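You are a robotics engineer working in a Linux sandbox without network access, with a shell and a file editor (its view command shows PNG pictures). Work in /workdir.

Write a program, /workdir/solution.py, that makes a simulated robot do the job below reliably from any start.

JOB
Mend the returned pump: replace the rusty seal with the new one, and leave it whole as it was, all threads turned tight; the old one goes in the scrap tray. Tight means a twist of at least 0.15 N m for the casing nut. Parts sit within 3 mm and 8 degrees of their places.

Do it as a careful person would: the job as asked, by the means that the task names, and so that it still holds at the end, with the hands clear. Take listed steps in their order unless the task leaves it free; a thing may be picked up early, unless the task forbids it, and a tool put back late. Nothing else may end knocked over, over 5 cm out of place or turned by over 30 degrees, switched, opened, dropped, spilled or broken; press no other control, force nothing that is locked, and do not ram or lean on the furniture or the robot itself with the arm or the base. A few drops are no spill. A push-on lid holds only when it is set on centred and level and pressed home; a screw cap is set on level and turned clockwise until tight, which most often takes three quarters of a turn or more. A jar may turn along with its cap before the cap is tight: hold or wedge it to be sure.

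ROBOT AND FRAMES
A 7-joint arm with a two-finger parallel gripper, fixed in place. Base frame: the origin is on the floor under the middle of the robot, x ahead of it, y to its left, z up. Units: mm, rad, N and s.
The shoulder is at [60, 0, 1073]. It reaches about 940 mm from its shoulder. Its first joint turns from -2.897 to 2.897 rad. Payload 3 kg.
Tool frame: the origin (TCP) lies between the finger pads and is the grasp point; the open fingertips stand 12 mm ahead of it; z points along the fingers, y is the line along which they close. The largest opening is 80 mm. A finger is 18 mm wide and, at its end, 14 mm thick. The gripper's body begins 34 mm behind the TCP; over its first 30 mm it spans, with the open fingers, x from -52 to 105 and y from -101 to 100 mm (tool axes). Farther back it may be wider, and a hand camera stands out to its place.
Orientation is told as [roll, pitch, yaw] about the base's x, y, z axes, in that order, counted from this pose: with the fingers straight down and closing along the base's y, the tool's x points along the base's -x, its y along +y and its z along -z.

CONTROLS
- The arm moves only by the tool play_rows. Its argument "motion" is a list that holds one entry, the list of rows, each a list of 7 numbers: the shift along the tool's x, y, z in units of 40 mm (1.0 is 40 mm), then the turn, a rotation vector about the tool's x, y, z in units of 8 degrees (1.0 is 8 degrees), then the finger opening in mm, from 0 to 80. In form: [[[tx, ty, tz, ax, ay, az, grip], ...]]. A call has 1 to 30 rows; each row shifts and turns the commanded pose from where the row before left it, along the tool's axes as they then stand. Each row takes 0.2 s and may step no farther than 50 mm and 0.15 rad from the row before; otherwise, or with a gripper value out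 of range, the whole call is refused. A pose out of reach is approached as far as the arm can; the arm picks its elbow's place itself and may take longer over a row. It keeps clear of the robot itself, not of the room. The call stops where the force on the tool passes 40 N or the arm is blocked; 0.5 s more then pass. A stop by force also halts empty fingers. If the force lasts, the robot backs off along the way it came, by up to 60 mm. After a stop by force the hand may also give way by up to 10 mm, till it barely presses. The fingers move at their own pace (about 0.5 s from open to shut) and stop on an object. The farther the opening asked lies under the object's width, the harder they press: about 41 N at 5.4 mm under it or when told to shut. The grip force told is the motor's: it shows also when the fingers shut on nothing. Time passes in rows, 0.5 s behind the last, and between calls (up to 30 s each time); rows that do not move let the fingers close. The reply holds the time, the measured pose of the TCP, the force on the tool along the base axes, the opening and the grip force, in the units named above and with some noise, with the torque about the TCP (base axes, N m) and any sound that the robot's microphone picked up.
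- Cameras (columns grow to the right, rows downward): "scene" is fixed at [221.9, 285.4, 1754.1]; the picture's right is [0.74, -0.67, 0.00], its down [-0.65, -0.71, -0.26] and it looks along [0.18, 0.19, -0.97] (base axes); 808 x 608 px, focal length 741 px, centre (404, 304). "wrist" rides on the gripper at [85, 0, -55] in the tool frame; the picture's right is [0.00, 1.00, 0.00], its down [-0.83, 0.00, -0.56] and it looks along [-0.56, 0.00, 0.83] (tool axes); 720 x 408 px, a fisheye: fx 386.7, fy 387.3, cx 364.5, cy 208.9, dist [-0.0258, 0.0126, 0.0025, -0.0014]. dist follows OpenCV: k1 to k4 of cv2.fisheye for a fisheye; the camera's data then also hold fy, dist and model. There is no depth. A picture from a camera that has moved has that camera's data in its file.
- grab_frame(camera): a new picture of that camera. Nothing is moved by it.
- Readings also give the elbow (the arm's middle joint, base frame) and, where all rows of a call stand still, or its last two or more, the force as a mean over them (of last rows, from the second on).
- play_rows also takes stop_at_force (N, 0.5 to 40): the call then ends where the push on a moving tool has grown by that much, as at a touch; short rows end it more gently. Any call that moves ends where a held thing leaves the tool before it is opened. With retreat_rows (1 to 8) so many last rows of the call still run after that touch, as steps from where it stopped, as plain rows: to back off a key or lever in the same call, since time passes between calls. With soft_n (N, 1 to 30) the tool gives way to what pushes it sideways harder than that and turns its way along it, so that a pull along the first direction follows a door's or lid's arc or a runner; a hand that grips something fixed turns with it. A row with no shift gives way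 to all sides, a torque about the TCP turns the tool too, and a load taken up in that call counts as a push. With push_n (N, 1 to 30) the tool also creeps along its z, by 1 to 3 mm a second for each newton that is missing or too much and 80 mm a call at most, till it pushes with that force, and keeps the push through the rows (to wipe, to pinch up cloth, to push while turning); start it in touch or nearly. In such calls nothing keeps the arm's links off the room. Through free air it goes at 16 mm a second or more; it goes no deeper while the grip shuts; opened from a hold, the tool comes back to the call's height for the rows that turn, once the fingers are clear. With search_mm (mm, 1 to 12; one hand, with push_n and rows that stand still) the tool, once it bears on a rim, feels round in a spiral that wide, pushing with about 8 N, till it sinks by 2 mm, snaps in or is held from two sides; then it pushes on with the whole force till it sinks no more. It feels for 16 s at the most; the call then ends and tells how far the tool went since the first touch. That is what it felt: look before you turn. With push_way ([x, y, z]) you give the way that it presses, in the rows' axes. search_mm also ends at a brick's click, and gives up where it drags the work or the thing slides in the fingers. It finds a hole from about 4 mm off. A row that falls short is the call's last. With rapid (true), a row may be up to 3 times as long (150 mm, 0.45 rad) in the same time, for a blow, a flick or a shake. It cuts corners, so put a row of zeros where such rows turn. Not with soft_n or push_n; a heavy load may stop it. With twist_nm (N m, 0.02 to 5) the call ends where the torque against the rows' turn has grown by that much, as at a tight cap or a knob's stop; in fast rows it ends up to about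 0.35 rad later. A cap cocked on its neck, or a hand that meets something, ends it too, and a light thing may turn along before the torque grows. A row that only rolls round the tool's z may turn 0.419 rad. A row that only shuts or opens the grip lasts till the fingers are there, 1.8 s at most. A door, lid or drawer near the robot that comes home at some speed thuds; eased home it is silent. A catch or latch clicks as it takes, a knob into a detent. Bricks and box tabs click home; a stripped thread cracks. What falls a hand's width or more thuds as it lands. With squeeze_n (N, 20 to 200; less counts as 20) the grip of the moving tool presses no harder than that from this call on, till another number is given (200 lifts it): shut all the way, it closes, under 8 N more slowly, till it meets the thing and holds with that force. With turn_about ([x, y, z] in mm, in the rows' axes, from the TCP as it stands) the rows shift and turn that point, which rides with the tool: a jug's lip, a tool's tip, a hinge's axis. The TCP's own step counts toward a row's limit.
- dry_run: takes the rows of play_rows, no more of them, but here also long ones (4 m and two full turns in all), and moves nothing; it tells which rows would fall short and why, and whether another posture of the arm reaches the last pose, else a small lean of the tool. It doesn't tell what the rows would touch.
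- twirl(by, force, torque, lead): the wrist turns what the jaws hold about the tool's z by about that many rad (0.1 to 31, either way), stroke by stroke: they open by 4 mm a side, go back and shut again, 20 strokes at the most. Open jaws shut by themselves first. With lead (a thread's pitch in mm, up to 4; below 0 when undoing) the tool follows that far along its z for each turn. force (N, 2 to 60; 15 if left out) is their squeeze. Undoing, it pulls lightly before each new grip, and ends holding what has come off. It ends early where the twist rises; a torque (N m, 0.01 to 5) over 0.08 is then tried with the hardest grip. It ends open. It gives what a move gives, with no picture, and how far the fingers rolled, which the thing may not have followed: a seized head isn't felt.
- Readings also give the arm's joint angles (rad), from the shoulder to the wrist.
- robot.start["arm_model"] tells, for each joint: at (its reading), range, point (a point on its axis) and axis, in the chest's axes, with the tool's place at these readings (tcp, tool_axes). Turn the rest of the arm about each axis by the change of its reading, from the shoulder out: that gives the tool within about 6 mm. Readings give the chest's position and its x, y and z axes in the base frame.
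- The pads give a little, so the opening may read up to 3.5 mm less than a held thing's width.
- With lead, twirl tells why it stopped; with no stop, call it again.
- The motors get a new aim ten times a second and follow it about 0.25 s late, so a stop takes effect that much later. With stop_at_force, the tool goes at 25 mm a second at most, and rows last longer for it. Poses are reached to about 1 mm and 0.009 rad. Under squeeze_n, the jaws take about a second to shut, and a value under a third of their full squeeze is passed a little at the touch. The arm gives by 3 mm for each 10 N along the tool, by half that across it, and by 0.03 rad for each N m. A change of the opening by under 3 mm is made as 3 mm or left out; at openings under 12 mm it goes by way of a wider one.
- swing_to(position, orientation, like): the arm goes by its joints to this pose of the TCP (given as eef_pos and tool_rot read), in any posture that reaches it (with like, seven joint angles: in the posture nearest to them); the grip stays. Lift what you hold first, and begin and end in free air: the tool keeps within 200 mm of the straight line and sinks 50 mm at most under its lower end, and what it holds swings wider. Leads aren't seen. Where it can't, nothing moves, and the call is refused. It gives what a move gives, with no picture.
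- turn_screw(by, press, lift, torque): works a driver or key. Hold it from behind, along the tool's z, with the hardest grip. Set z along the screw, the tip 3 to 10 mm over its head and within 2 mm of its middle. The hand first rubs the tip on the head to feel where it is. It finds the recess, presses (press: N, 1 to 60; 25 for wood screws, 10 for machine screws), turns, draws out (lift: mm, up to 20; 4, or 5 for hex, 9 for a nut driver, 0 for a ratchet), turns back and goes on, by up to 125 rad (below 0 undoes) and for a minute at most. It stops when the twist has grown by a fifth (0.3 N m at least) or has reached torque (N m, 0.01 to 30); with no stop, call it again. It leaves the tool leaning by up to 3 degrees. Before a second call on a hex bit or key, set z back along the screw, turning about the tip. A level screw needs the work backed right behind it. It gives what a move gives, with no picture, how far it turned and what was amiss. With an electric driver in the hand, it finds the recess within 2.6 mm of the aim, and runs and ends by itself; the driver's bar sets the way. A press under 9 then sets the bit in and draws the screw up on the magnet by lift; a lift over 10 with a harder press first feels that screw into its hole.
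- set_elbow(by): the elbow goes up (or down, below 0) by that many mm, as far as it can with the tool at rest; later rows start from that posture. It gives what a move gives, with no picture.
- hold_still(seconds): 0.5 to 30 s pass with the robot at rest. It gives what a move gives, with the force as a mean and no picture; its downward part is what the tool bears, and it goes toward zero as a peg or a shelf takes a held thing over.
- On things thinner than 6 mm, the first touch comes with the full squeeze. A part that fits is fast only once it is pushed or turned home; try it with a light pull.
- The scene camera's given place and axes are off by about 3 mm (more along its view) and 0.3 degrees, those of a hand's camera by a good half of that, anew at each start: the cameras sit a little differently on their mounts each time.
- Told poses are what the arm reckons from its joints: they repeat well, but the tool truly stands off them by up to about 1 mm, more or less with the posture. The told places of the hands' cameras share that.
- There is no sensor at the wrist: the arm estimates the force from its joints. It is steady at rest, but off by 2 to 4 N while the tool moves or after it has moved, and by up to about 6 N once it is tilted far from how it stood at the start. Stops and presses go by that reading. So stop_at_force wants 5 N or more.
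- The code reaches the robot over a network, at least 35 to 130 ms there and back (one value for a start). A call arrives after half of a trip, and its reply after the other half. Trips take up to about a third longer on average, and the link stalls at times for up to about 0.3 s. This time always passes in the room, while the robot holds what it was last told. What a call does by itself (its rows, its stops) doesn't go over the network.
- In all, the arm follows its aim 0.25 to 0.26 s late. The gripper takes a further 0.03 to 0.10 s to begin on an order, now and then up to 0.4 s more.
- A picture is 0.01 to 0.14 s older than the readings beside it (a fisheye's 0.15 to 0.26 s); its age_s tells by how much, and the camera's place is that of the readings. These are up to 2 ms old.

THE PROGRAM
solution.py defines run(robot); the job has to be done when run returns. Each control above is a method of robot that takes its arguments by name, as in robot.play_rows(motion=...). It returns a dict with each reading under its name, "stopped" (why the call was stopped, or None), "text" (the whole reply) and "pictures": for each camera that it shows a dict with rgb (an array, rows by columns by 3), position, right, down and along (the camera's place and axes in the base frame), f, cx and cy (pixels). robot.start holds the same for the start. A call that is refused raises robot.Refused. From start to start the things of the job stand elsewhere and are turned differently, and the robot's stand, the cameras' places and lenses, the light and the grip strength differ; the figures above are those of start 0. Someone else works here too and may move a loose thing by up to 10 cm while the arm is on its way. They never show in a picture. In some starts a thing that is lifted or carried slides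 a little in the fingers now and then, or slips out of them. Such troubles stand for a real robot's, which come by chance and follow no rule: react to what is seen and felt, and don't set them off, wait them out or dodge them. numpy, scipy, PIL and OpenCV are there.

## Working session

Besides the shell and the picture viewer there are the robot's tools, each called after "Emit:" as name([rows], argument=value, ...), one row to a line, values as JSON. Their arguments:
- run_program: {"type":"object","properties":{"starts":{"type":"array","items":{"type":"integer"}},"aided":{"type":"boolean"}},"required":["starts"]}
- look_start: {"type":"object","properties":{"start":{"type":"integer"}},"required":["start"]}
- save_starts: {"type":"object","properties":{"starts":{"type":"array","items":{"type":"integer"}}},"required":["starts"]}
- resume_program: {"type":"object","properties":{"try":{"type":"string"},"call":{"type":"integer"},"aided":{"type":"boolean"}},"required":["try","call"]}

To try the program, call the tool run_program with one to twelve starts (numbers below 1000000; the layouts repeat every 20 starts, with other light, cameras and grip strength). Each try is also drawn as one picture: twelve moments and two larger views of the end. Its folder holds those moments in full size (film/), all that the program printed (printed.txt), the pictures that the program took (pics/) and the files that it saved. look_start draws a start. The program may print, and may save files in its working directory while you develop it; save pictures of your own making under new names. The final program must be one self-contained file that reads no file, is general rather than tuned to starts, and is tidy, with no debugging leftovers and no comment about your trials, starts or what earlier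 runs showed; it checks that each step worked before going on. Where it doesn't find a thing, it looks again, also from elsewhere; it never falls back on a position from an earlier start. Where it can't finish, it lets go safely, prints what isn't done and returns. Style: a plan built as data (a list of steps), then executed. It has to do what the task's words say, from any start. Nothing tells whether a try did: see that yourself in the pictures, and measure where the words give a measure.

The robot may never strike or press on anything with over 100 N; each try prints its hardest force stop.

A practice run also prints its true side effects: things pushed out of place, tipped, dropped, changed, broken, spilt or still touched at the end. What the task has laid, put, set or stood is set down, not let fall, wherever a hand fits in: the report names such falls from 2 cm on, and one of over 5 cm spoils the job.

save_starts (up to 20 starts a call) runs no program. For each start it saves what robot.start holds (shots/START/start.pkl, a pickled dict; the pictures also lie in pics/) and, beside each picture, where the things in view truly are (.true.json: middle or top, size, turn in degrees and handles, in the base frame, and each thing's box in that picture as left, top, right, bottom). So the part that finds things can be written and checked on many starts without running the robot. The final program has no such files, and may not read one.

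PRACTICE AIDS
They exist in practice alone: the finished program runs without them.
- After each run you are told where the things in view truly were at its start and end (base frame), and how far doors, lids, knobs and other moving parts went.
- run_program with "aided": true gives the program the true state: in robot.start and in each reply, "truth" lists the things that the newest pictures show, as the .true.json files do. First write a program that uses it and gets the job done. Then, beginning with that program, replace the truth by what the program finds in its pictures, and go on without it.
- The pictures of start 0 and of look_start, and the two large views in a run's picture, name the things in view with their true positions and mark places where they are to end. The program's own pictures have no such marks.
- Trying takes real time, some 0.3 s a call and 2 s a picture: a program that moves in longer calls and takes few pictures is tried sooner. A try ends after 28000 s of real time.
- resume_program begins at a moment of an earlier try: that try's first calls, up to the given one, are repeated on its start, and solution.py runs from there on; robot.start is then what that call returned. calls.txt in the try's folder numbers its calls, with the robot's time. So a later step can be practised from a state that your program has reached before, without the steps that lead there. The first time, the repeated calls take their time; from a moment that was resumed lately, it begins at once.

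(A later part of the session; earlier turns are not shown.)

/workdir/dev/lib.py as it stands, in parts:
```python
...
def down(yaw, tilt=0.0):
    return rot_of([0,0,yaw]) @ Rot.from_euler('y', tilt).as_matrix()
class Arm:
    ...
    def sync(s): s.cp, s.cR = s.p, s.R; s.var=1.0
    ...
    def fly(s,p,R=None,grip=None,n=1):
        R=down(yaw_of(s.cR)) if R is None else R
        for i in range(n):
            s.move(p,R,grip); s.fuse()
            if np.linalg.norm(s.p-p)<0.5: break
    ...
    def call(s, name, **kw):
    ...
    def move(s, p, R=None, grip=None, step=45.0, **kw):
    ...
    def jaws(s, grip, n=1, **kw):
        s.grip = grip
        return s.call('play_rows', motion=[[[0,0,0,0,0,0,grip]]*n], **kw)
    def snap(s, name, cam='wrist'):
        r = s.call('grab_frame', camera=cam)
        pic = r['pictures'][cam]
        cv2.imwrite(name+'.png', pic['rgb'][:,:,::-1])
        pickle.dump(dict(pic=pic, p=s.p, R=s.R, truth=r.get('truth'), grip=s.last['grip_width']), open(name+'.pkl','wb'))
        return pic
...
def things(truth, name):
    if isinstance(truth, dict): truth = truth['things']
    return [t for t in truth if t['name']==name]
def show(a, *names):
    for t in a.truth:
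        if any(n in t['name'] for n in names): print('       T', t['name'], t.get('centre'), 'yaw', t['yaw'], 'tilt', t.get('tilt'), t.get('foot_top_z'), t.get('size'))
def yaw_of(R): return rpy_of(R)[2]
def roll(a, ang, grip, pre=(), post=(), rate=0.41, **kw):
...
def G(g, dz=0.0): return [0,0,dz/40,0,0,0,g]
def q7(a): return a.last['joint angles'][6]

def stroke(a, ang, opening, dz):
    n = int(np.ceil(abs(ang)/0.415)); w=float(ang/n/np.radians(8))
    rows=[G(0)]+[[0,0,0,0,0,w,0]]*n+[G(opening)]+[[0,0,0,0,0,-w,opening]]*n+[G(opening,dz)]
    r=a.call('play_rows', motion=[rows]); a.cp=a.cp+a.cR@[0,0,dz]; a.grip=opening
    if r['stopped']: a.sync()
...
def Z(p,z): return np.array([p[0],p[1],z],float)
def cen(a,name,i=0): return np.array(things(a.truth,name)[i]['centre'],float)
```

Emit:
resume_program(try="009_start19", call=164, aided=true)

```text
start 19: the program ran to its end; ended at 392 s after 42 calls; force stops 0; side effects: rp seal is still touched; picture: runs/010_start19/film.png
truly, at the start (base frame, mm): new seal middle [238.0, 534.0, 747.0], turned 18.0 degrees; casing cover middle [425.0, 439.0, 862.0], turned -45.0 degrees; casing nut middle [451.0, 465.0, 883.0], turned -45.0 degrees; casing nut middle [371.0, 444.0, 883.0], turned -45.0 degrees; casing nut middle [430.0, 385.0, 883.0], turned -45.0 degrees; scrap top [636.0, 368.0, 744.0], turned -45.0 degrees; returned pump middle [417.0, 431.0, 818.0], turned -45.0 degrees; scrap tray middle [636.0, 368.0, 754.0], turned -45.0 degrees; seal change leaflet middle [532.0, 711.0, 873.0], turned -29.0 degrees
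truly, at the end (base frame, mm): new seal middle [418.0, 430.0, 875.0], turned 18.0 degrees; vaned impeller middle [207.0, 460.0, 745.0], turned -42.0 degrees; casing cover middle [340.0, 624.0, 772.0], turned -42.0 degrees; impeller clip middle [431.0, 261.0, 746.0], turned -43.0 degrees; casing nut middle [503.0, 262.0, 747.0], turned 37.0 degrees; casing nut middle [533.0, 228.0, 747.0], turned 33.0 degrees; casing nut middle [567.0, 198.0, 747.0], turned 27.0 degrees; rusty seal middle [636.0, 367.0, 751.0], turned -43.0 degrees; scrap top [636.0, 368.0, 744.0], turned -45.0 degrees; returned pump middle [418.0, 431.0, 818.0], turned -43.0 degrees; scrap tray middle [636.0, 368.0, 754.0], turned -45.0 degrees; seal change leaflet middle [532.0, 711.0, 873.0], turned -29.0 degrees
e now lies on the row's line as far along as the tool got
TOUCH -2 0 [416.6 431.1 875.2]
       T new seal [417.0, 431.0, 869.0] yaw 18.0 tilt 1 [862.0, 876.0] [25.0, 25.0, 14.0]
# 35 play_rows {} rows 1 0.7s []
     t: 384.5 | p: [416.1 430.7 881.2] | rot: [-0.002 -0.004 1.867] | force: [0.9 -0.1 0.1] | m: [-0.06 0.13 -0.09] | w: 24.2 | gf: 31.8 | q: [0.04 0.473 0.843 2.166 -0.539 0.719 -0.621]
# 36 play_rows {} rows 1 0.6s []
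     t: 385.3 | p: [416.9 432.9 881.1] | rot: [0.0 -0.004 1.867] | force: [1.1 -0.2 -0.2] | m: [0.06 0.06 -0.06] | w: 24.2 | gf: 32.1 | q: [0.045 0.478 0.84 2.159 -0.539 0.721 -0.62]
# 37 play_rows {} rows 1 0.6s []
     t: 386.1 | p: [417.8 433.5 881.4] | rot: [-0.002 -0.004 1.867] | force: [0.3 -0.2 -0.1] | m: [0.08 -0.18 -0.06] | w: 24.2 | gf: 31.7 | q: [0.047 0.48 0.838 2.155 -0.541 0.723 -0.621]
# 38 play_rows {'stop_at_force': 5} rows 7 1.0s []
     t: 387.6 | p: [418.1 433.0 876.6] | rot: [-0.002 -0.004 1.867] | force: [1.0 -0.1 1.5] | m: [0.1 0.11 -0.06] | w: 24.2 | gf: 31.7 | q: [0.054 0.489 0.827 2.155 -0.55 0.716 -0.614] | stopped in row 4: the force on the tool changed by as much as was asked; the commanded pose now lies on the row's line as far along as the tool got
TOUCH 0 2 [418.1 433.  876.6]
       T new seal [418.0, 433.0, 870.0] yaw 18.0 tilt 1 [863.0, 878.0] [25.0, 25.0, 14.0]
# 39 play_rows {} rows 1 0.7s []
     t: 388.4 | p: [417.6 433.1 880.7] | rot: [0.005 0.005 1.867] | force: [1.0 -0.2 0.0] | m: [0.01 0.24 0.03] | w: 24.2 | gf: 31.7 | q: [0.052 0.482 0.836 2.15 -0.541 0.737 -0.62]
# 40 play_rows {} rows 1 0.7s []
     t: 389.3 | p: [417.1 429.2 881.3] | rot: [0.005 0.005 1.869] | force: [0.4 -0.8 -0.6] | m: [0.12 0.1 -0.03] | w: 24.2 | gf: 32.1 | q: [0.042 0.473 0.84 2.161 -0.536 0.733 -0.627]
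# 41 play_rows {'stop_at_force': 5} rows 7 1.3s []
     t: 391.0 | p: [417.6 430.1 875.1] | rot: [0.003 0.003 1.869] | force: [-0.1 -0.1 0.6] | m: [0.01 -0.03 -0.02] | w: 24.2 | gf: 31.9 | q: [0.054 0.487 0.826 2.159 -0.55 0.721 -0.616] | stopped in row 5: the force on the tool changed by as much as was asked; the commanded pose now lies on the row's line as far along as the tool got
TOUCH 0 -2 [417.6 430.1 875.1]
       T new seal [418.0, 430.0, 869.0] yaw 18.0 tilt 2 [862.0, 876.0] [25.0, 25.0, 14.0]
# 42 play_rows {} rows 1 0.7s []
     t: 391.8 | p: [417.6 429.5 881.0] | rot: [0.003 0.003 1.869] | force: [0.2 0.4 -0.4] | m: [-0.03 0.05 -0.04] | w: 24.2 | gf: 31.8 | q: [0.044 0.473 0.838 2.161 -0.536 0.73 -0.627]
```

```bash
cd /workdir; grep -A1 TOUCH runs/010*/printed.txt | grep -v '^--' | cut -c1-100
```

```text
TOUCH 0 0 [418.2 430.9 875.6]
       T new seal [419.0, 431.0, 869.0] yaw 18.0 tilt 1 [862.0, 877.0] [25.0, 25.0, 14.0]
TOUCH 1 0 [418.8 431.3 876.2]
       T new seal [419.0, 432.0, 870.0] yaw 18.0 tilt 0 [863.0, 877.0] [25.0, 25.0, 14.0]
TOUCH -1 0 [417.  430.8 875. ]
       T new seal [417.0, 431.0, 869.0] yaw 18.0 tilt 1 [861.0, 876.0] [25.0, 25.0, 14.0]
TOUCH 0 1 [417.8 431.6 875.7]
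       T new seal [418.0, 432.0, 869.0] yaw 18.0 tilt 1 [862.0, 877.0] [25.0, 25.0, 14.0]
TOUCH 0 -1 [418.  430.3 875.2]
       T new seal [418.0, 430.0, 869.0] yaw 18.0 tilt 1 [862.0, 876.0] [25.0, 25.0, 14.0]
TOUCH 2 0 [419.7 430.6 876.8]
       T new seal [420.0, 431.0, 871.0] yaw 18.0 tilt 1 [863.0, 878.0] [25.0, 25.0, 14.0]
TOUCH -2 0 [416.6 431.1 875.2]
       T new seal [417.0, 431.0, 869.0] yaw 18.0 tilt 1 [862.0, 876.0] [25.0, 25.0, 14.0]
TOUCH 0 2 [418.1 433.  876.6]
       T new seal [418.0, 433.0, 870.0] yaw 18.0 tilt 1 [863.0, 878.0] [25.0, 25.0, 14.0]
TOUCH 0 -2 [417.6 430.1 875.1]
       T new seal [418.0, 430.0, 869.0] yaw 18.0 tilt 2 [862.0, 876.0] [25.0, 25.0, 14.0]
```

```bash
cd /workdir; cat > dev/e10.py <<'EOF'
def run(robot):
    a = Arm(robot); a.grip=0
    c = np.array([417.3,430.7,0])
    R = down(np.radians(107))
    def out(tag):
        print('RES',tag,a.p,a.last['force'],a.last['stopped'], a.last['text'].split('\n')[-1]); show(a,'new','pump')
    def back():
        a.move(Z(a.cp,885)); a.fly(Z(c,882),R); out('back')
    for dx,dy in [(0,0),(1.5,0),(0,-1.5)]:
        p=c+[dx,dy,0]
        a.fly(Z(p,879),R,n=2); out('above')
        a.call('play_rows',motion=[[G(0)]*5],push_n=8,soft_n=1); a.sync(); out('soft8')
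        a.call('play_rows',motion=[[G(0)]*5],push_n=18,soft_n=1); a.sync(); out('soft18')
        back()
    for dx,dy in [(1.5,0),(0,-2.5)]:
        p=c+[dx,dy,0]
        a.fly(Z(p,879),R,n=2); out('above')
        a.call('play_rows',motion=[[G(0)]*3],push_n=18,search_mm=3); a.sync(); out('search')
        back()
EOF
cat dev/lib.py dev/e10.py > solution.py
```

```text
(no output)
```

Emit:
resume_program(try="010_start19", call=206, aided=true)

```text
start 19: the program ran to its end; ended at 432 s after 26 calls; force stops 1, the hardest at 40 N; side effects: rp seal is still touched; picture: runs/011_start19/film.png
truly, at the start (base frame, mm): new seal middle [238.0, 534.0, 747.0], turned 18.0 degrees; casing cover middle [425.0, 439.0, 862.0], turned -45.0 degrees; casing nut middle [451.0, 465.0, 883.0], turned -45.0 degrees; casing nut middle [371.0, 444.0, 883.0], turned -45.0 degrees; casing nut middle [430.0, 385.0, 883.0], turned -45.0 degrees; scrap top [636.0, 368.0, 744.0], turned -45.0 degrees; returned pump middle [417.0, 431.0, 818.0], turned -45.0 degrees; scrap tray middle [636.0, 368.0, 754.0], turned -45.0 degrees; seal change leaflet middle [532.0, 711.0, 873.0], turned -29.0 degrees
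truly, at the end (base frame, mm): new seal middle [418.0, 432.0, 876.0], turned 17.0 degrees; vaned impeller middle [207.0, 460.0, 745.0], turned -42.0 degrees; casing cover middle [340.0, 624.0, 772.0], turned -42.0 degrees; impeller clip middle [431.0, 261.0, 746.0], turned -43.0 degrees; casing nut middle [503.0, 262.0, 747.0], turned 37.0 degrees; casing nut middle [533.0, 228.0, 747.0], turned 33.0 degrees; casing nut middle [567.0, 198.0, 747.0], turned 27.0 degrees; rusty seal middle [636.0, 367.0, 751.0], turned -43.0 degrees; scrap top [636.0, 368.0, 744.0], turned -45.0 degrees; returned pump middle [418.0, 431.0, 818.0], turned -43.0 degrees; scrap tray middle [636.0, 368.0, 754.0], turned -45.0 degrees; seal change leaflet middle [532.0, 711.0, 873.0], turned -29.0 degrees
w 18.0 tilt 1 [868.0, 882.0] [25.0, 25.0, 14.0]
       T returned pump [418.0, 431.0, 818.0] yaw -43.0 tilt 0 [746.0, 891.0] [105.0, 112.0, 145.0]
# 23 play_rows {} rows 1 0.6s []
     t: 423.0 | p: [417.6 427.9 878.9] | rot: [0.0 0.002 1.869] | force: [0.0 1.3 0.6] | m: [-0.12 0.1 0.03] | w: 24.2 | gf: 31.7 | q: [0.061 0.464 0.815 2.171 -0.524 0.712 -0.637]
RES above [417.6 427.9 878.9] [0.0, 1.3, 0.6] None chest axes: [[1.0, 0.0, 0.0], [0.0, 1.0, 0.0], [0.0, 0.0, 1.0]]
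       T new seal [418.0, 428.0, 873.0] yaw 18.0 tilt 1 [865.0, 880.0] [25.0, 25.0, 14.0]
       T returned pump [418.0, 431.0, 818.0] yaw -43.0 tilt 0 [746.0, 891.0] [105.0, 112.0, 145.0]
# 24 play_rows {'push_n': 18, 'search_mm': 3} rows 3 6.3s []
     t: 430.0 | p: [416.8 430.5 846.3] | rot: [0.0 0.002 1.864] | force: [2.4 0.1 1.4] | mean force: [0.36 -0.67 8.39] | m: [0.09 0.13 0.17] | w: 24.2 | gf: 32.3 | q: [0.124 0.534 0.742 2.157 -0.593 0.663 -0.581] | the tool went since the first touch: [-0.6 2.7 -30.3] | stops so far: 1 the hardest at 40 N | stopped in row 3: the force on the tool passed its limit at 40 N (the readings are from after the stop); the commanded pose is now the measured one
RES search [416.8 430.5 846.3] [2.4, 0.1, 1.4] stopped in row 3: the force on the tool passed its limit at 40 N (the readings are from after the stop); the commanded pose is now the measured one stopped in row 3: the force on the tool passed its limit at 40 N (the readings are from after the stop); the commanded pose is now the measured one
       T new seal [417.0, 431.0, 840.0] yaw 18.0 tilt 1 [833.0, 848.0] [25.0, 25.0, 14.0]
       T returned pump [418.0, 431.0, 818.0] yaw -43.0 tilt 0 [746.0, 891.0] [105.0, 112.0, 145.0]
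# 25 play_rows {} rows 1 1.1s []
     t: 431.1 | p: [416.9 431.1 885.2] | rot: [0.0 0.002 1.862] | force: [1.2 0.8 -0.1] | m: [-0.11 0.18 -0.01] | w: 24.2 | gf: 32.0 | q: [0.066 0.452 0.819 2.164 -0.504 0.723 -0.639] | stops so far: 1 the hardest at 40 N
# 26 play_rows {} rows 1 0.6s []
     t: 431.9 | p: [417.9 431.4 882.3] | rot: [0.0 0.002 1.862] | force: [2.0 0.9 0.0] | m: [-0.12 0.15 -0.16] | w: 24.2 | gf: 32.0 | q: [0.072 0.461 0.812 2.161 -0.511 0.721 -0.635] | stops so far: 1 the hardest at 40 N
RES back [417.9 431.4 882.3] [2.0, 0.9, 0.0] None stops so far: 1, the hardest at 40 N
       T new seal [418.0, 432.0, 876.0] yaw 17.0 tilt 1 [869.0, 883.0] [25.0, 25.0, 14.0]
       T returned pump [418.0, 431.0, 818.0] yaw -43.0 tilt 0 [746.0, 891.0] [105.0, 112.0, 145.0]
```

```bash
cd /workdir; grep -A2 RES runs/011*/printed.txt | grep -v '^--' | cut -c1-260 | sed 's/\] \[[0-9., ]*\]$/]/'; grep push_n runs/011*/printed.txt
```

```text
RES above [417.1 430.3 879.2] [-0.1, -0.1, 0.4] None chest axes: [[1.0, 0.0, 0.0], [0.0, 1.0, 0.0], [0.0, 0.0, 1.0]]
       T new seal [418.0, 430.0, 873.0] yaw 18.0 tilt 1 [866.0, 880.0]
       T returned pump [418.0, 431.0, 818.0] yaw -43.0 tilt 0 [746.0, 891.0]
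RES soft8 [417.8 430.4 872.3] [1.5, -0.6, 5.2] None chest axes: [[1.0, 0.0, 0.0], [0.0, 1.0, 0.0001], [0.0, -0.0001, 1.0]]
       T new seal [418.0, 430.0, 866.0] yaw 18.0 tilt 1 [859.0, 873.0]
       T returned pump [418.0, 431.0, 818.0] yaw -43.0 tilt 0 [746.0, 891.0]
RES soft18 [417.3 430.8 863.4] [2.8, 0.1, 10.3] None chest axes: [[1.0, 0.0, 0.0001], [0.0, 1.0, 0.0001], [-0.0001, -0.0001, 1.0]]
       T new seal [418.0, 431.0, 857.0] yaw 18.0 tilt 1 [850.0, 865.0]
       T returned pump [418.0, 431.0, 818.0] yaw -43.0 tilt 0 [746.0, 891.0]
RES back [417.4 430.2 878.5] [1.3, -0.5, 0.8] None chest axes: [[1.0, 0.0, 0.0], [0.0, 1.0, 0.0], [0.0, 0.0, 1.0]]
       T new seal [418.0, 430.0, 872.0] yaw 18.0 tilt 1 [865.0, 880.0]
       T returned pump [418.0, 431.0, 818.0] yaw -43.0 tilt 0 [746.0, 891.0]
RES above [419.  430.3 878.2] [0.8, 0.3, -0.1] None chest axes: [[1.0, 0.0, 0.0], [0.0, 1.0, 0.0], [0.0, 0.0, 1.0]]
       T new seal [419.0, 430.0, 872.0] yaw 18.0 tilt 1 [865.0, 879.0]
       T returned pump [418.0, 431.0, 818.0] yaw -43.0 tilt 0 [746.0, 891.0]
RES soft8 [418.5 430.2 875.6] [0.3, 0.0, 6.8] None chest axes: [[1.0, 0.0, 0.0001], [0.0, 1.0, 0.0001], [-0.0001, -0.0001, 1.0]]
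       T new seal [419.0, 430.0, 869.0] yaw 18.0 tilt 1 [862.0, 877.0]
       T returned pump [418.0, 431.0, 818.0] yaw -43.0 tilt 0 [746.0, 891.0]
RES soft18 [418.2 430.3 875.1] [1.1, 0.9, 16.5] None chest axes: [[1.0, 0.0, 0.0002], [0.0, 1.0, 0.0002], [-0.0002, -0.0002, 1.0]]
       T new seal [418.0, 430.0, 869.0] yaw 18.0 tilt 1 [861.0, 876.0]
       T returned pump [418.0, 431.0, 818.0] yaw -43.0 tilt 0 [746.0, 891.0]
RES back [416.7 429.4 876. ] [2.7, 1.7, 2.7] None chest axes: [[1.0, 0.0, 0.0002], [0.0, 1.0, 0.0], [-0.0002, 0.0, 1.0]]
       T new seal [417.0, 429.0, 870.0] yaw 18.0 tilt 1 [862.0, 877.0]
       T returned pump [418.0, 431.0, 818.0] yaw -43.0 tilt 0 [746.0, 891.0]
RES above [416.7 429.2 876.1] [0.9, 3.3, 1.3] None chest axes: [[1.0, 0.0, 0.0], [0.0, 1.0, 0.0], [0.0, 0.0, 1.0]]
       T new seal [417.0, 429.0, 870.0] yaw 18.0 tilt 1 [863.0, 877.0]
       T returned pump [418.0, 431.0, 818.0] yaw -43.0 tilt 0 [746.0, 891.0]
RES soft8 [417.  430.2 873.5] [2.2, 1.3, 4.1] None chest axes: [[1.0, 0.0, 0.0], [0.0, 1.0, 0.0], [0.0, 0.0, 1.0]]
       T new seal [417.0, 430.0, 867.0] yaw 18.0 tilt 1 [860.0, 875.0]
       T returned pump [418.0, 431.0, 818.0] yaw -43.0 tilt 0 [746.0, 891.0]
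RES soft18 [417.5 430.4 863.1] [1.5, 0.4, 8.7] None chest axes: [[1.0, 0.0, 0.0001], [0.0, 1.0, 0.0001], [-0.0001, -0.0001, 1.0]]
       T new seal [418.0, 430.0, 857.0] yaw 17.0 tilt 1 [850.0, 864.0]
       T returned pump [418.0, 431.0, 818.0] yaw -43.0 tilt 0 [746.0, 891.0]
RES back [417.  429.7 879.2] [0.9, 0.0, 0.4] None chest axes: [[1.0, 0.0, 0.0], [0.0, 1.0, 0.0], [0.0, 0.0, 1.0]]
       T new seal [417.0, 430.0, 873.0] yaw 18.0 tilt 1 [866.0, 880.0]
       T returned pump [418.0, 431.0, 818.0] yaw -43.0 tilt 0 [746.0, 891.0]
RES above [418.5 430.6 877.5] [0.5, -0.1, 1.3] None chest axes: [[1.0, 0.0, 0.0], [0.0, 1.0, 0.0], [0.0, 0.0, 1.0]]
       T new seal [419.0, 431.0, 871.0] yaw 18.0 tilt 1 [864.0, 878.0]
       T returned pump [418.0, 431.0, 818.0] yaw -43.0 tilt 0 [746.0, 891.0]
RES search [417.3 430.7 846.6] [0.2, 0.0, 4.8] stopped in row 3: it sank and bears again, or is held from two sides; the commanded pose is now the measured one stopped in row 3: it sank and bears again, or is held from two sides; the commanded pose is now the 
       T new seal [418.0, 431.0, 840.0] yaw 18.0 tilt 1 [833.0, 848.0]
       T returned pump [418.0, 431.0, 818.0] yaw -43.0 tilt 0 [746.0, 891.0]
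RES back [417.5 431.2 881.6] [-0.1, 0.8, 0.1] None chest axes: [[1.0, 0.0, 0.0], [0.0, 1.0, 0.0], [0.0, 0.0, 1.0]]
       T new seal [418.0, 431.0, 875.0] yaw 18.0 tilt 1 [868.0, 882.0]
       T returned pump [418.0, 431.0, 818.0] yaw -43.0 tilt 0 [746.0, 891.0]
RES above [417.6 427.9 878.9] [0.0, 1.3, 0.6] None chest axes: [[1.0, 0.0, 0.0], [0.0, 1.0, 0.0], [0.0, 0.0, 1.0]]
       T new seal [418.0, 428.0, 873.0] yaw 18.0 tilt 1 [865.0, 880.0]
       T returned pump [418.0, 431.0, 818.0] yaw -43.0 tilt 0 [746.0, 891.0]
RES search [416.8 430.5 846.3] [2.4, 0.1, 1.4] stopped in row 3: the force on the tool passed its limit at 40 N (the readings are from after the stop); the commanded pose is now the measured one stopped in row 3: the force on the tool passed its limit at 40 N 
       T new seal [417.0, 431.0, 840.0] yaw 18.0 tilt 1 [833.0, 848.0]
       T returned pump [418.0, 431.0, 818.0] yaw -43.0 tilt 0 [746.0, 891.0]
RES back [417.9 431.4 882.3] [2.0, 0.9, 0.0] None stops so far: 1, the hardest at 40 N
       T new seal [418.0, 432.0, 876.0] yaw 17.0 tilt 1 [869.0, 883.0]
       T returned pump [418.0, 431.0, 818.0] yaw -43.0 tilt 0 [746.0, 891.0]
# 2 play_rows {'push_n': 8, 'soft_n': 1} rows 5 1.5s []
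# 3 play_rows {'push_n': 18, 'soft_n': 1} rows 5 1.7s []
# 8 play_rows {'push_n': 8, 'soft_n': 1} rows 5 1.6s []
# 9 play_rows {'push_n': 18, 'soft_n': 1} rows 5 1.7s []
# 14 play_rows {'push_n': 8, 'soft_n': 1} rows 5 1.5s []
# 15 play_rows {'push_n': 18, 'soft_n': 1} rows 5 1.5s []
# 20 play_rows {'push_n': 18, 'search_mm': 3} rows 3 7.2s []
# 24 play_rows {'push_n': 18, 'search_mm': 3} rows 3 6.3s []
```

```bash
cd /workdir; cat > dev/e11.py <<'EOF'
def run(robot):
    a = Arm(robot); a.grip=0
    c = np.array([417.3,430.7,0])
    R = down(np.radians(107))
    def out(tag,n):
        print('RES',tag,a.p,a.last['force'],(a.last['stopped'] or '')[:70], [l for l in a.last['text'].split('\n') if 'heard' in l or 'went' in l]); show(a,n)
    def search(F,n):
        a.call('play_rows',motion=[[G(0)]*2],push_n=F,search_mm=3); a.sync(); out('search',n)
    def pick(s,z,op,name,R=R):
        a.fly(Z(s,940),R,op); a.fly(Z(s,z+15),R); a.fly(Z(s,z),R,n=2); a.jaws(0); a.fly(Z(s,z+200),R); show(a,name)
    a.fly(Z(c+[1.5,0,0],879),R,n=2); search(6,'new')
    a.move(Z(a.cp,848),stop_at_force=30); out('push','new')
    a.jaws(34); a.fly(Z(c,868),R); a.jaws(14); a.move(Z(c,845),stop_at_force=28); out('seat','new'); show(a,'pump')
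    a.fly(Z(c,940),R)
    pick(cen(a,'vaned impeller'),753.5,70,'vaned')
    a.fly(Z(c,940),R); a.fly(Z(c+[0,2,0],881),R,n=2); search(6,'vaned')
    a.jaws(68); a.fly(Z(c,940),R); out('after','vaned')
    pick(cen(a,'impeller clip'),754,30,'clip')
    a.fly(Z(c,940),R); a.fly(Z(c+[1.5,0,0],882),R,n=2); search(6,'clip')
    a.move(Z(a.cp,858),stop_at_force=28); out('push','clip')
    a.jaws(30); a.fly(Z(c,888),R); a.jaws(0); a.move(Z(c,868),stop_at_force=28); out('seat','clip')
    a.fly(Z(c,940),R); out('after','clip')
    R=down(np.radians(45))
    pick(np.array([332,615.3]),801,45,'cover',R)
    a.fly(Z(c,1000),R); a.fly(Z(c,935),R,n=2); a.snap('c4'); a.move(Z(c,880),stop_at_force=8); out('cover','cover')
    a.jaws(45); a.fly(Z(c,960),R); out('after','cover'); show(a,'pump')
    pick(cen(a,'casing nut',0),754,34,'casing nut',R)
    n=c+48*np.array([np.cos(np.radians(47)),np.sin(np.radians(47)),0])
    a.fly(Z(n,940),R); roll(a,-2.8-q7(a),0); a.fly(Z(n+[1.5,0,0],908),n=2); a.snap('n0'); search(5,'casing nut')
EOF
cat dev/lib.py dev/e11.py > solution.py
```

```text
(no output)
```

Emit:
resume_program(try="011_start19", call=232, aided=true)

```text
start 19: the program ran to its end; ended at 529 s after 60 calls; force stops 2, the hardest at 40 N; side effects: rp nut0 is still touched; picture: runs/012_start19/film.png
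truly, at the start (base frame, mm): new seal middle [238.0, 534.0, 747.0], turned 18.0 degrees; casing cover middle [425.0, 439.0, 862.0], turned -45.0 degrees; casing nut middle [451.0, 465.0, 883.0], turned -45.0 degrees; casing nut middle [371.0, 444.0, 883.0], turned -45.0 degrees; casing nut middle [430.0, 385.0, 883.0], turned -45.0 degrees; scrap top [636.0, 368.0, 744.0], turned -45.0 degrees; returned pump middle [417.0, 431.0, 818.0], turned -45.0 degrees; scrap tray middle [636.0, 368.0, 754.0], turned -45.0 degrees; seal change leaflet middle [532.0, 711.0, 873.0], turned -29.0 degrees
truly, at the end (base frame, mm): casing cover middle [426.0, 439.0, 862.0], turned -43.0 degrees; casing nut middle [451.0, 466.0, 889.0], turned -148.0 degrees; casing nut middle [533.0, 228.0, 747.0], turned 33.0 degrees; casing nut middle [567.0, 198.0, 747.0], turned 27.0 degrees; rusty seal middle [636.0, 367.0, 751.0], turned -43.0 degrees; scrap top [636.0, 368.0, 744.0], turned -45.0 degrees; returned pump middle [418.0, 431.0, 818.0], turned -43.0 degrees; scrap tray middle [636.0, 368.0, 754.0], turned -45.0 degrees; seal change leaflet middle [532.0, 711.0, 873.0], turned -29.0 degrees
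 262.4 953.9] | rot: [0.002 0.0 0.789] | force: [1.4 0.2 -0.6] | m: [-0.05 -0.08 -0.1] | w: 20.7 | gf: 31.9 | q: [-0.065 0.077 0.6 2.32 -0.059 0.759 -0.211] | stops so far: 2 the hardest at 40 N
       T casing nut [502.0, 262.0, 947.0] yaw 36.0 tilt 0 [940.0, 954.0] [22.0, 22.0, 14.0]
       T casing nut [533.0, 228.0, 747.0] yaw 33.0 tilt 0 [740.0, 754.0] [22.0, 22.0, 14.0]
       T casing nut [567.0, 198.0, 747.0] yaw 27.0 tilt 0 [740.0, 754.0] [22.0, 22.0, 14.0]
# 55 play_rows {} rows 5 1.2s []
     t: 520.2 | p: [449.7 466.0 939.3] | rot: [-0.006 0.0 0.785] | force: [2.0 -0.8 0.2] | m: [0.12 0.2 0.04] | w: 20.7 | gf: 32.1 | q: [0.253 0.415 0.665 1.97 -0.339 0.867 0.312] | stops so far: 2 the hardest at 40 N
# 56 play_rows {} rows 8 1.6s []
     t: 522.6 | p: [449.9 465.7 939.4] | rot: [0.0 0.003 -2.396] | force: [0.5 0.1 -0.7] | m: [-0.01 0.12 0.01] | w: 20.7 | gf: 31.7 | q: [-0.154 0.705 1.161 1.937 -0.766 1.028 -2.529] | stops so far: 2 the hardest at 40 N
# 57 play_rows {} rows 1 0.6s []
     t: 523.4 | p: [452.0 466.0 906.7] | rot: [0.002 0.002 -2.386] | force: [1.4 -0.4 -0.4] | m: [-0.05 0.23 0.07] | w: 20.7 | gf: 31.7 | q: [-0.11 0.749 1.096 1.937 -0.817 0.986 -2.515] | stops so far: 2 the hardest at 40 N
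# 58 play_rows {} rows 1 0.5s []
     t: 524.3 | p: [452.1 465.9 907.0] | rot: [0.002 0.002 -2.388] | force: [1.4 -0.6 -0.7] | m: [0.05 0.21 0.07] | w: 20.7 | gf: 31.4 | q: [-0.112 0.747 1.098 1.939 -0.815 0.984 -2.515] | stops so far: 2 the hardest at 40 N
# 59 grab_frame {'camera': 'wrist'} rows  0.9s ['wrist']
     taken
# 60 play_rows {'push_n': 5, 'search_mm': 3} rows 2 9.9s []
     t: 528.8 | p: [449.8 465.1 895.5] | rot: [0.002 0.002 -2.388] | force: [0.9 0.8 1.7] | mean force: [0.82 0.1 3.87] | m: [0.24 0.19 0.14] | w: 20.7 | gf: 32.5 | q: [-0.099 0.757 1.077 1.95 -0.831 0.963 -2.505] | the tool went since the first touch: [-2.4 -0.8 -9.0] | stops so far: 2 the hardest at 40 N | stopped in row 2: it sank and bears again or is held from two sides; the commanded pose is now the measured one
RES search [449.8 465.1 895.5] [0.9, 0.8, 1.7] stopped in row 2: it sank and bears again, or is held from two sides;  ['the tool went since the first touch: [-2.4, -0.8, -9.0]']
       T casing nut [451.0, 466.0, 889.0] yaw -148.0 tilt 0 [882.0, 896.0] [22.0, 22.0, 14.0]
       T casing nut [533.0, 228.0, 747.0] yaw 33.0 tilt 0 [740.0, 754.0] [22.0, 22.0, 14.0]
       T casing nut [567.0, 198.0, 747.0] yaw 27.0 tilt 0 [740.0, 754.0] [22.0, 22.0, 14.0]
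```

```bash
cd /workdir; grep -A1 RES runs/012*/printed.txt | grep -v '^--' | cut -c1-220 | sed 's/\] \[[0-9., ]*\]$/]/'; grep push_n runs/012*/printed.txt; tail -1 runs/012*/calls.txt
```

```text
RES search [417.4 429.1 875.5] [2.3, 1.9, -0.1] stopped in row 2: it sank and bears again, or is held from two sides;  ['the tool went since the first touch: [-1.6, -1.1, -0.7]']
       T new seal [418.0, 430.0, 869.0] yaw 18.0 tilt 1 [862.0, 877.0]
RES push [417.6 430.1 852.2] [-0.5, 2.0, 11.9]  []
       T new seal [418.0, 430.0, 846.0] yaw 18.0 tilt 2 [839.0, 853.0]
RES seat [417.4 430.6 857.3] [1.2, 0.8, 1.6] stopped in row 1: the force on the tool passed its limit at 40 N (the  []
       T new seal [418.0, 431.0, 838.0] yaw 18.0 tilt 0 [831.0, 845.0]
RES search [416.6 431.4 866.4] [1.3, 1.0, 1.8] stopped in row 2: it sank and bears again, or is held from two sides;  ['the tool went since the first touch: [-0.3, -1.3, -9.2]']
       T vaned impeller [417.0, 431.0, 859.0] yaw -41.0 tilt 6 [850.0, 869.0]
RES after [417.3 430.2 940.6] [1.3, -0.2, 0.8]  []
       T vaned impeller [417.0, 431.0, 859.0] yaw -41.0 tilt 6 [850.0, 869.0]
RES search [417.2 430.6 871.9] [1.7, -0.9, 1.7] stopped in row 2: it sank and bears again, or is held from two sides;  ['the tool went since the first touch: [-2.0, 0.4, -5.5]']
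       T impeller clip [418.0, 431.0, 865.0] yaw -40.0 tilt 2 [858.0, 871.0]
RES push [417.4 430.9 868.4] [0.8, -0.2, 2.1] stopped in row 1: the force on the tool changed by as much as was aske ['heard: snap']
       T impeller clip [418.0, 431.0, 862.0] yaw -40.0 tilt 0 [856.0, 868.0]
RES seat [417.6 430.5 880.8] [1.2, -1.2, 2.8] stopped in row 1: the force on the tool changed by as much as was aske []
       T impeller clip [418.0, 431.0, 862.0] yaw -40.0 tilt 0 [856.0, 868.0]
RES after [417.3 430.8 939. ] [1.6, 0.3, -0.6]  []
       T impeller clip [418.0, 431.0, 862.0] yaw -40.0 tilt 0 [856.0, 868.0]
RES cover [417.1 430.7 912.7] [1.8, -0.5, -3.7] stopped in row 2: the force on the tool changed by as much as was aske []
       T casing cover [425.0, 440.0, 883.0] yaw -42.0 tilt 0 [851.0, 915.0]
RES after [416.9 430.5 960. ] [0.9, 0.8, 0.1]  []
       T casing cover [425.0, 439.0, 862.0] yaw -43.0 tilt 0 [830.0, 894.0]
RES search [449.8 465.1 895.5] [0.9, 0.8, 1.7] stopped in row 2: it sank and bears again, or is held from two sides;  ['the tool went since the first touch: [-2.4, -0.8, -9.0]']
       T casing nut [451.0, 466.0, 889.0] yaw -148.0 tilt 0 [882.0, 896.0]
# 3 play_rows {'push_n': 6, 'search_mm': 3} rows 2 5.4s []
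# 18 play_rows {'push_n': 6, 'search_mm': 3} rows 2 10.6s []
# 30 play_rows {'push_n': 6, 'search_mm': 3} rows 2 8.2s []
# 60 play_rows {'push_n': 5, 'search_mm': 3} rows 2 9.9s []
292 528.8 s play_rows
```

```bash
cd /workdir; cat > dev/e12.py <<'EOF'
def run(robot):
    a = Arm(robot); a.grip=0
    def out(tag):
        t=things(a.truth,'casing nut')[0]; p=things(a.truth,'returned pump')[0]
        print('RES',tag,a.p,round(np.degrees(yaw_of(a.R)),1),a.last['force'],a.last['moment'],a.last['grip_width'],t['centre'],t['yaw'],t['tilt'],'pump',p['yaw'],(a.last['stopped'] or '')[:90], [l for l in a.last['text'].split('\n') if 'heard' in l or 'went' in l or 'roll' in l or 'mean' in l])
    a.move(a.cp-[0,0,1.0]); out('pre')
    roll(a,4.0,0); out('first')
    z=a.p[2]; a.move(a.cp+[0,0,3]); out('pull'); a.move(a.cp-[0,0,2.6]); 
    roll(a,-4.8,33,pre=[G(33)]); out('back')
    for k in range(6):
        stroke(a,4.8,33,0.76); out('stroke')
    a.jaws(0)
    roll(a,4.0,0,twist_nm=0.3); out('to 36.8')
    roll(a,-3.0,33,pre=[G(33)]); out('back'); a.jaws(0); out('shut')
    for k in range(22):
        roll(a,0.1,0); out('step')
EOF
cat dev/lib.py dev/e12.py > solution.py
```

```text
(no output)
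```

Emit:
resume_program(try="012_start19", call=292, aided=true)

```text
start 19: the program ran to its end; ended at 619 s after 37 calls; force stops 2, the hardest at 45 N; side effects: none; picture: runs/013_start19/film.png
truly, at the start (base frame, mm): new seal middle [238.0, 534.0, 747.0], turned 18.0 degrees; casing cover middle [425.0, 439.0, 862.0], turned -45.0 degrees; casing nut middle [451.0, 465.0, 883.0], turned -45.0 degrees; casing nut middle [371.0, 444.0, 883.0], turned -45.0 degrees; casing nut middle [430.0, 385.0, 883.0], turned -45.0 degrees; scrap top [636.0, 368.0, 744.0], turned -45.0 degrees; returned pump middle [417.0, 431.0, 818.0], turned -45.0 degrees; scrap tray middle [636.0, 368.0, 754.0], turned -45.0 degrees; seal change leaflet middle [532.0, 711.0, 873.0], turned -29.0 degrees
truly, at the end (base frame, mm): casing cover middle [425.0, 438.0, 862.0], turned -47.0 degrees; casing nut middle [505.0, 356.0, 747.0], turned -123.0 degrees; casing nut middle [533.0, 228.0, 747.0], turned 33.0 degrees; casing nut middle [567.0, 198.0, 747.0], turned 27.0 degrees; rusty seal middle [636.0, 367.0, 751.0], turned -43.0 degrees; scrap top [636.0, 368.0, 744.0], turned -45.0 degrees; returned pump middle [417.0, 431.0, 818.0], turned -47.0 degrees; scrap tray middle [636.0, 368.0, 754.0], turned -45.0 degrees; seal change leaflet middle [532.0, 711.0, 873.0], turned -29.0 degrees
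 gf: 25.3 | q: [-0.513 1.388 1.48 2.063 -1.459 1.396 -2.042] | stops so far: 3 the hardest at 45 N
RES step [474.2 385.  863.6] -155.2 [0.3, -0.9, 1.1] [0.08, 0.12, 0.25] 0.0 [505.0, 356.0, 747.0] -123.0 180 pump -47.0  []
# 32 play_rows {} rows 1 0.4s []
     t: 614.5 | p: [474.5 385.1 863.6] | rot: [-0.004 0.004 -2.81] | force: [1.1 0.7 0.8] | m: [0.01 0.15 -0.16] | w: 0.0 | gf: 25.2 | q: [-0.508 1.379 1.477 2.056 -1.445 1.395 -1.944] | stops so far: 3 the hardest at 45 N
RES step [474.5 385.1 863.6] -161.0 [1.1, 0.7, 0.8] [0.01, 0.15, -0.16] 0.0 [505.0, 356.0, 747.0] -123.0 180 pump -47.0  []
# 33 play_rows {} rows 1 0.4s []
     t: 615.4 | p: [474.6 384.9 863.6] | rot: [-0.004 0.003 -2.904] | force: [2.6 -0.8 0.8] | m: [0.11 0.12 0.14] | w: 0.0 | gf: 25.7 | q: [-0.51 1.389 1.48 2.058 -1.452 1.403 -1.85] | stops so far: 3 the hardest at 45 N
RES step [474.6 384.9 863.6] -166.4 [2.6, -0.8, 0.8] [0.11, 0.12, 0.14] 0.0 [505.0, 356.0, 747.0] -123.0 180 pump -47.0  []
# 34 play_rows {} rows 1 0.4s []
     t: 616.2 | p: [474.5 385.0 863.6] | rot: [-0.004 0.004 -3.007] | force: [1.6 0.4 0.3] | m: [-0.05 0.28 0.14] | w: 0.0 | gf: 24.9 | q: [-0.51 1.379 1.477 2.058 -1.445 1.395 -1.747] | stops so far: 3 the hardest at 45 N
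RES step [474.5 385.  863.6] -172.3 [1.6, 0.4, 0.3] [-0.05, 0.28, 0.14] 0.0 [505.0, 356.0, 747.0] -123.0 180 pump -47.0  []
# 35 play_rows {} rows 1 0.4s []
     t: 617.1 | p: [474.6 385.0 863.8] | rot: [-0.005 0.004 -3.107] | force: [1.5 -0.4 0.5] | m: [0.0 0.16 0.2] | w: 0.0 | gf: 25.2 | q: [-0.508 1.37 1.471 2.058 -1.44 1.386 -1.648] | stops so far: 3 the hardest at 45 N
RES step [474.6 385.  863.8] -178.0 [1.5, -0.4, 0.5] [0.0, 0.16, 0.2] 0.0 [505.0, 356.0, 747.0] -123.0 180 pump -47.0  []
# 36 play_rows {} rows 1 0.4s []
     t: 617.9 | p: [474.7 384.9 863.7] | rot: [-0.005 0.004 3.079] | force: [1.6 -0.2 -0.4] | m: [0.08 0.21 -0.03] | w: 0.0 | gf: 25.0 | q: [-0.51 1.379 1.477 2.058 -1.447 1.395 -1.55] | stops so far: 3 the hardest at 45 N
RES step [474.7 384.9 863.7] 176.4 [1.6, -0.2, -0.4] [0.08, 0.21, -0.03] 0.0 [505.0, 356.0, 747.0] -123.0 180 pump -47.0  []
# 37 play_rows {} rows 1 0.4s []
     t: 618.7 | p: [474.7 385.1 863.9] | rot: [-0.012 -0.002 2.977] | force: [2.0 -0.5 -0.4] | m: [0.09 0.29 -0.05] | w: 0.0 | gf: 25.5 | q: [-0.513 1.372 1.473 2.059 -1.44 1.379 -1.452] | stops so far: 3 the hardest at 45 N
RES step [474.7 385.1 863.9] 170.6 [2.0, -0.5, -0.4] [0.09, 0.29, -0.05] 0.0 [505.0, 356.0, 747.0] -123.0 180 pump -47.0  []
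```

```bash
cd /workdir; grep RES runs/013*/printed.txt | cut -c1-220 | sed 's/\.0,/,/g; s/, / /g'; tail -1 runs/013*/calls.txt
```

```text
RES pre [474.4 387.2 859.7] -137.5 [3.7 2.2 5.9] [-0.02 0.48 -0.14] 0.0 [505 356 747.0] -123.0 180 pump -43.0  []
RES first [474.6 385.9 862.6] 59.6 [1 -0.5 0.1] [-0.03 0 0.05] 0.0 [505 356 747.0] -123.0 180 pump -43.0 stopped in row 9: the force on the tool passed its limit at 45 N (the readings are from af []
RES pull [474.9 386.  866.6] 59.6 [1.2 -0.8 -0.4] [0.05 0.06 -0.13] 0.0 [505 356 747.0] -123.0 180 pump -43.0  []
RES back [475.2 385.2 863.2] -63.3 [1.4 0.1 1.4] [-0.09 0.18 -0.04] 33.1 [505 356 747.0] -123.0 180 pump -45.0  []
RES stroke [475.1 386.  862.7] -63.0 [1.5 -0.3 0.6] [0.16 0.16 -0.07] 33.1 [505 356 747.0] -123.0 180 pump -45.0  []
RES stroke [474.5 385.6 862. ] -63.4 [1.5 -0.4 0.6] [0.11 0.18 0.01] 33.1 [505 356 747.0] -123.0 180 pump -45.0  []
RES stroke [475.1 385.4 861.4] -63.2 [0.7 -0.1 -0.2] [-0.04 -0.07 -0.14] 33.1 [505 356 747.0] -123.0 180 pump -45.0  []
RES stroke [475.2 385.8 860.4] -63.4 [1.9 -0.6 0.6] [-0.03 0.2 0.07] 33.1 [505 356 747.0] -123.0 180 pump -45.0  []
RES stroke [475.  385.2 859.7] -63.2 [1.6 -0.3 1.0] [0.01 0.29 0.04] 33.1 [505 356 747.0] -123.0 180 pump -46.0  []
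RES stroke [474.8 385.7 858.6] -63.2 [1.8 0.4 -0.3] [-0.08 0.13 0.11] 33.1 [505 356 747.0] -123.0 180 pump -47.0  []
RES to 36.8 [474.2 384.9 863.6] -120.9 [0.7 0.3 0.1] [-0.24 -0.05 -0.04] 0.0 [505 356 747.0] -123.0 180 pump -47.0 stopped in row 4: the torque grew by the amount asked; the commanded pose is now the measu []
RES back [474.1 385.2 863.9] -63.3 [0.4 -0.3 0.2] [0.19 0.08 0.01] 33.1 [505 356 747.0] -123.0 180 pump -47.0  []
RES shut [474.  385.1 863.8] -63.5 [0.5 -0.4 0.4] [0.08 0.12 -0.04] 0.0 [505 356 747.0] -123.0 180 pump -47.0  ['mean force: [0.5 -0.46 0.35]']
RES step [474.2 385.  863.9] -69.3 [1 -1 0.2] [0.16 0.14 0.08] 0.0 [505 356 747.0] -123.0 180 pump -47.0  []
RES step [474.3 384.9 863.8] -74.8 [1.1 -0.6 0.6] [0.23 -0.07 0.02] 0.0 [505 356 747.0] -123.0 180 pump -47.0  []
RES step [474.2 385.1 864.1] -80.6 [0.5 0 -0.3] [0.04 -0.03 -0.01] 0.0 [505 356 747.0] -123.0 180 pump -47.0  []
RES step [474.4 384.9 864.1] -86.5 [0.4 0.3 0.7] [-0.24 -0.02 0.1] 0.0 [505 356 747.0] -123.0 180 pump -47.0  []
RES step [474.4 384.9 864. ] -92.0 [1.5 0.1 0.1] [0.04 0.38 -0.06] 0.0 [505 356 747.0] -123.0 180 pump -47.0  []
RES step [474.4 384.8 863.7] -97.8 [1.6 0 0.4] [0.12 0.28 -0.21] 0.0 [505 356 747.0] -123.0 180 pump -47.0  []
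RES step [474.5 384.8 863.3] -103.7 [1.3 1 0.6] [-0.05 0.09 -0.14] 0.0 [505 356 747.0] -123.0 180 pump -47.0  []
RES step [474.6 384.7 863.4] -109.2 [2.3 1 1.3] [-0.14 0.24 0.02] 0.0 [505 356 747.0] -123.0 180 pump -47.0  []
RES step [474.4 385.  863.5] -114.9 [1.5 1.6 0.6] [-0.24 0.27 -0.09] 0.0 [505 356 747.0] -123.0 180 pump -47.0  []
RES step [474.4 385.  863.4] -120.7 [1.5 0.4 0.6] [0.1 0.2 0.11] 0.0 [505 356 747.0] -123.0 180 pump -47.0  []
RES step [474.5 384.8 863.5] -126.6 [2.2 0.5 0.9] [0 0.18 0.11] 0.0 [505 356 747.0] -123.0 180 pump -47.0  []
RES step [474.5 384.9 863.7] -132.3 [1.5 -0.1 0.3] [0.01 0.18 0.03] 0.0 [505 356 747.0] -123.0 180 pump -47.0  []
RES step [474.4 384.9 863.6] -137.7 [1.9 -0.7 0.4] [-0.04 0.31 -0.11] 0.0 [505 356 747.0] -123.0 180 pump -47.0  []
RES step [474.7 384.5 863.6] -143.9 [1.5 -0.8 1.2] [0.01 0.03 0.03] 0.0 [505 356 747.0] -123.0 180 pump -47.0  []
RES step [474.1 385.1 863.7] -149.2 [1.6 -0.6 0.4] [0.07 0.18 -0.19] 0.0 [505 356 747.0] -123.0 180 pump -47.0  []
RES step [474.2 385.  863.6] -155.2 [0.3 -0.9 1.1] [0.08 0.12 0.25] 0.0 [505 356 747.0] -123.0 180 pump -47.0  []
RES step [474.5 385.1 863.6] -161.0 [1.1 0.7 0.8] [0.01 0.15 -0.16] 0.0 [505 356 747.0] -123.0 180 pump -47.0  []
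RES step [474.6 384.9 863.6] -166.4 [2.6 -0.8 0.8] [0.11 0.12 0.14] 0.0 [505 356 747.0] -123.0 180 pump -47.0  []
RES step [474.5 385.  863.6] -172.3 [1.6 0.4 0.3] [-0.05 0.28 0.14] 0.0 [505 356 747.0] -123.0 180 pump -47.0  []
RES step [474.6 385.  863.8] -178.0 [1.5 -0.4 0.5] [0 0.16 0.2] 0.0 [505 356 747.0] -123.0 180 pump -47.0  []
RES step [474.7 384.9 863.7] 176.4 [1.6 -0.2 -0.4] [0.08 0.21 -0.03] 0.0 [505 356 747.0] -123.0 180 pump -47.0  []
RES step [474.7 385.1 863.9] 170.6 [2 -0.5 -0.4] [0.09 0.29 -0.05] 0.0 [505 356 747.0] -123.0 180 pump -47.0  []
329 618.7 s play_rows
```

```bash
cd /workdir; head -8 runs/013*/printed.txt | cut -c1-330; sed -n '288,296p' runs/013*/calls.txt; echo; sed -n '286,296p' runs/012*/calls.txt; diff <(head -292 runs/013*/calls.txt) runs/012*/calls.txt | head
```

```text
# 1 play_rows {} rows 1 2.2s []
     t: 547.6 | p: [474.4 387.2 859.7] | rot: [0.0 -0.005 -2.4] | force: [3.7 2.2 5.9] | m: [-0.02 0.48 -0.14] | w: 0.0 | gf: 25.4 | q: [-0.159 0.621 0.923 2.112 -0.728 0.773 -2.649] | stops so far: 2 the hardest at 40 N
RES pre [474.4 387.2 859.7] -137.5 [3.7, 2.2, 5.9] [-0.02, 0.48, -0.14] 0.0 [505.0, 356.0, 747.0] -123.0 180 pump -43.0  []
# 2 play_rows {} rows 10 3.8s []
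     t: 550.0 | p: [474.6 385.9 862.6] | rot: [0.002 -0.009 1.04] | force: [1.0 -0.5 0.1] | m: [-0.03 0.0 0.05] | w: 0.0 | gf: 24.9 | q: [0.314 0.407 0.428 2.162 -0.279 0.618 -0.101] | stops so far: 3 the hardest at 45 N | stopped in row 9: the force on the tool passed its limit at 45 N (the readings are from after the stop); th
RES first [474.6 385.9 862.6] 59.6 [1.0, -0.5, 0.1] [-0.03, 0.0, 0.05] 0.0 [505.0, 356.0, 747.0] -123.0 180 pump -43.0 stopped in row 9: the force on the tool passed its limit at 45 N (the readings are from af []
# 3 play_rows {} rows 1 0.4s []
     t: 550.8 | p: [474.9 386.0 866.6] | rot: [0.0 -0.009 1.04] | force: [1.2 -0.8 -0.4] | m: [0.05 0.06 -0.13] | w: 0.0 | gf: 24.0 | q: [0.312 0.398 0.431 2.162 -0.276 0.625 -0.103] | stops so far: 3 the hardest at 45 N
288 522.1 s play_rows
289 522.9 s play_rows
290 523.8 s play_rows
291 523.9 s grab_frame
292 546.8 s play_rows
293 547.6 s play_rows
294 550.0 s play_rows
295 550.8 s play_rows
296 551.7 s play_rows

286 518.5 s play_rows
287 520.2 s play_rows
288 522.6 s play_rows
289 523.4 s play_rows
290 524.3 s play_rows
291 524.4 s grab_frame
292 528.8 s play_rows
287,292c287,292
< 287 519.6 s play_rows
< 288 522.1 s play_rows
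< 289 522.9 s play_rows
< 290 523.8 s play_rows
< 291 523.9 s grab_frame
< 292 546.8 s play_rows
---
> 287 520.2 s play_rows
> 288 522.6 s play_rows
```

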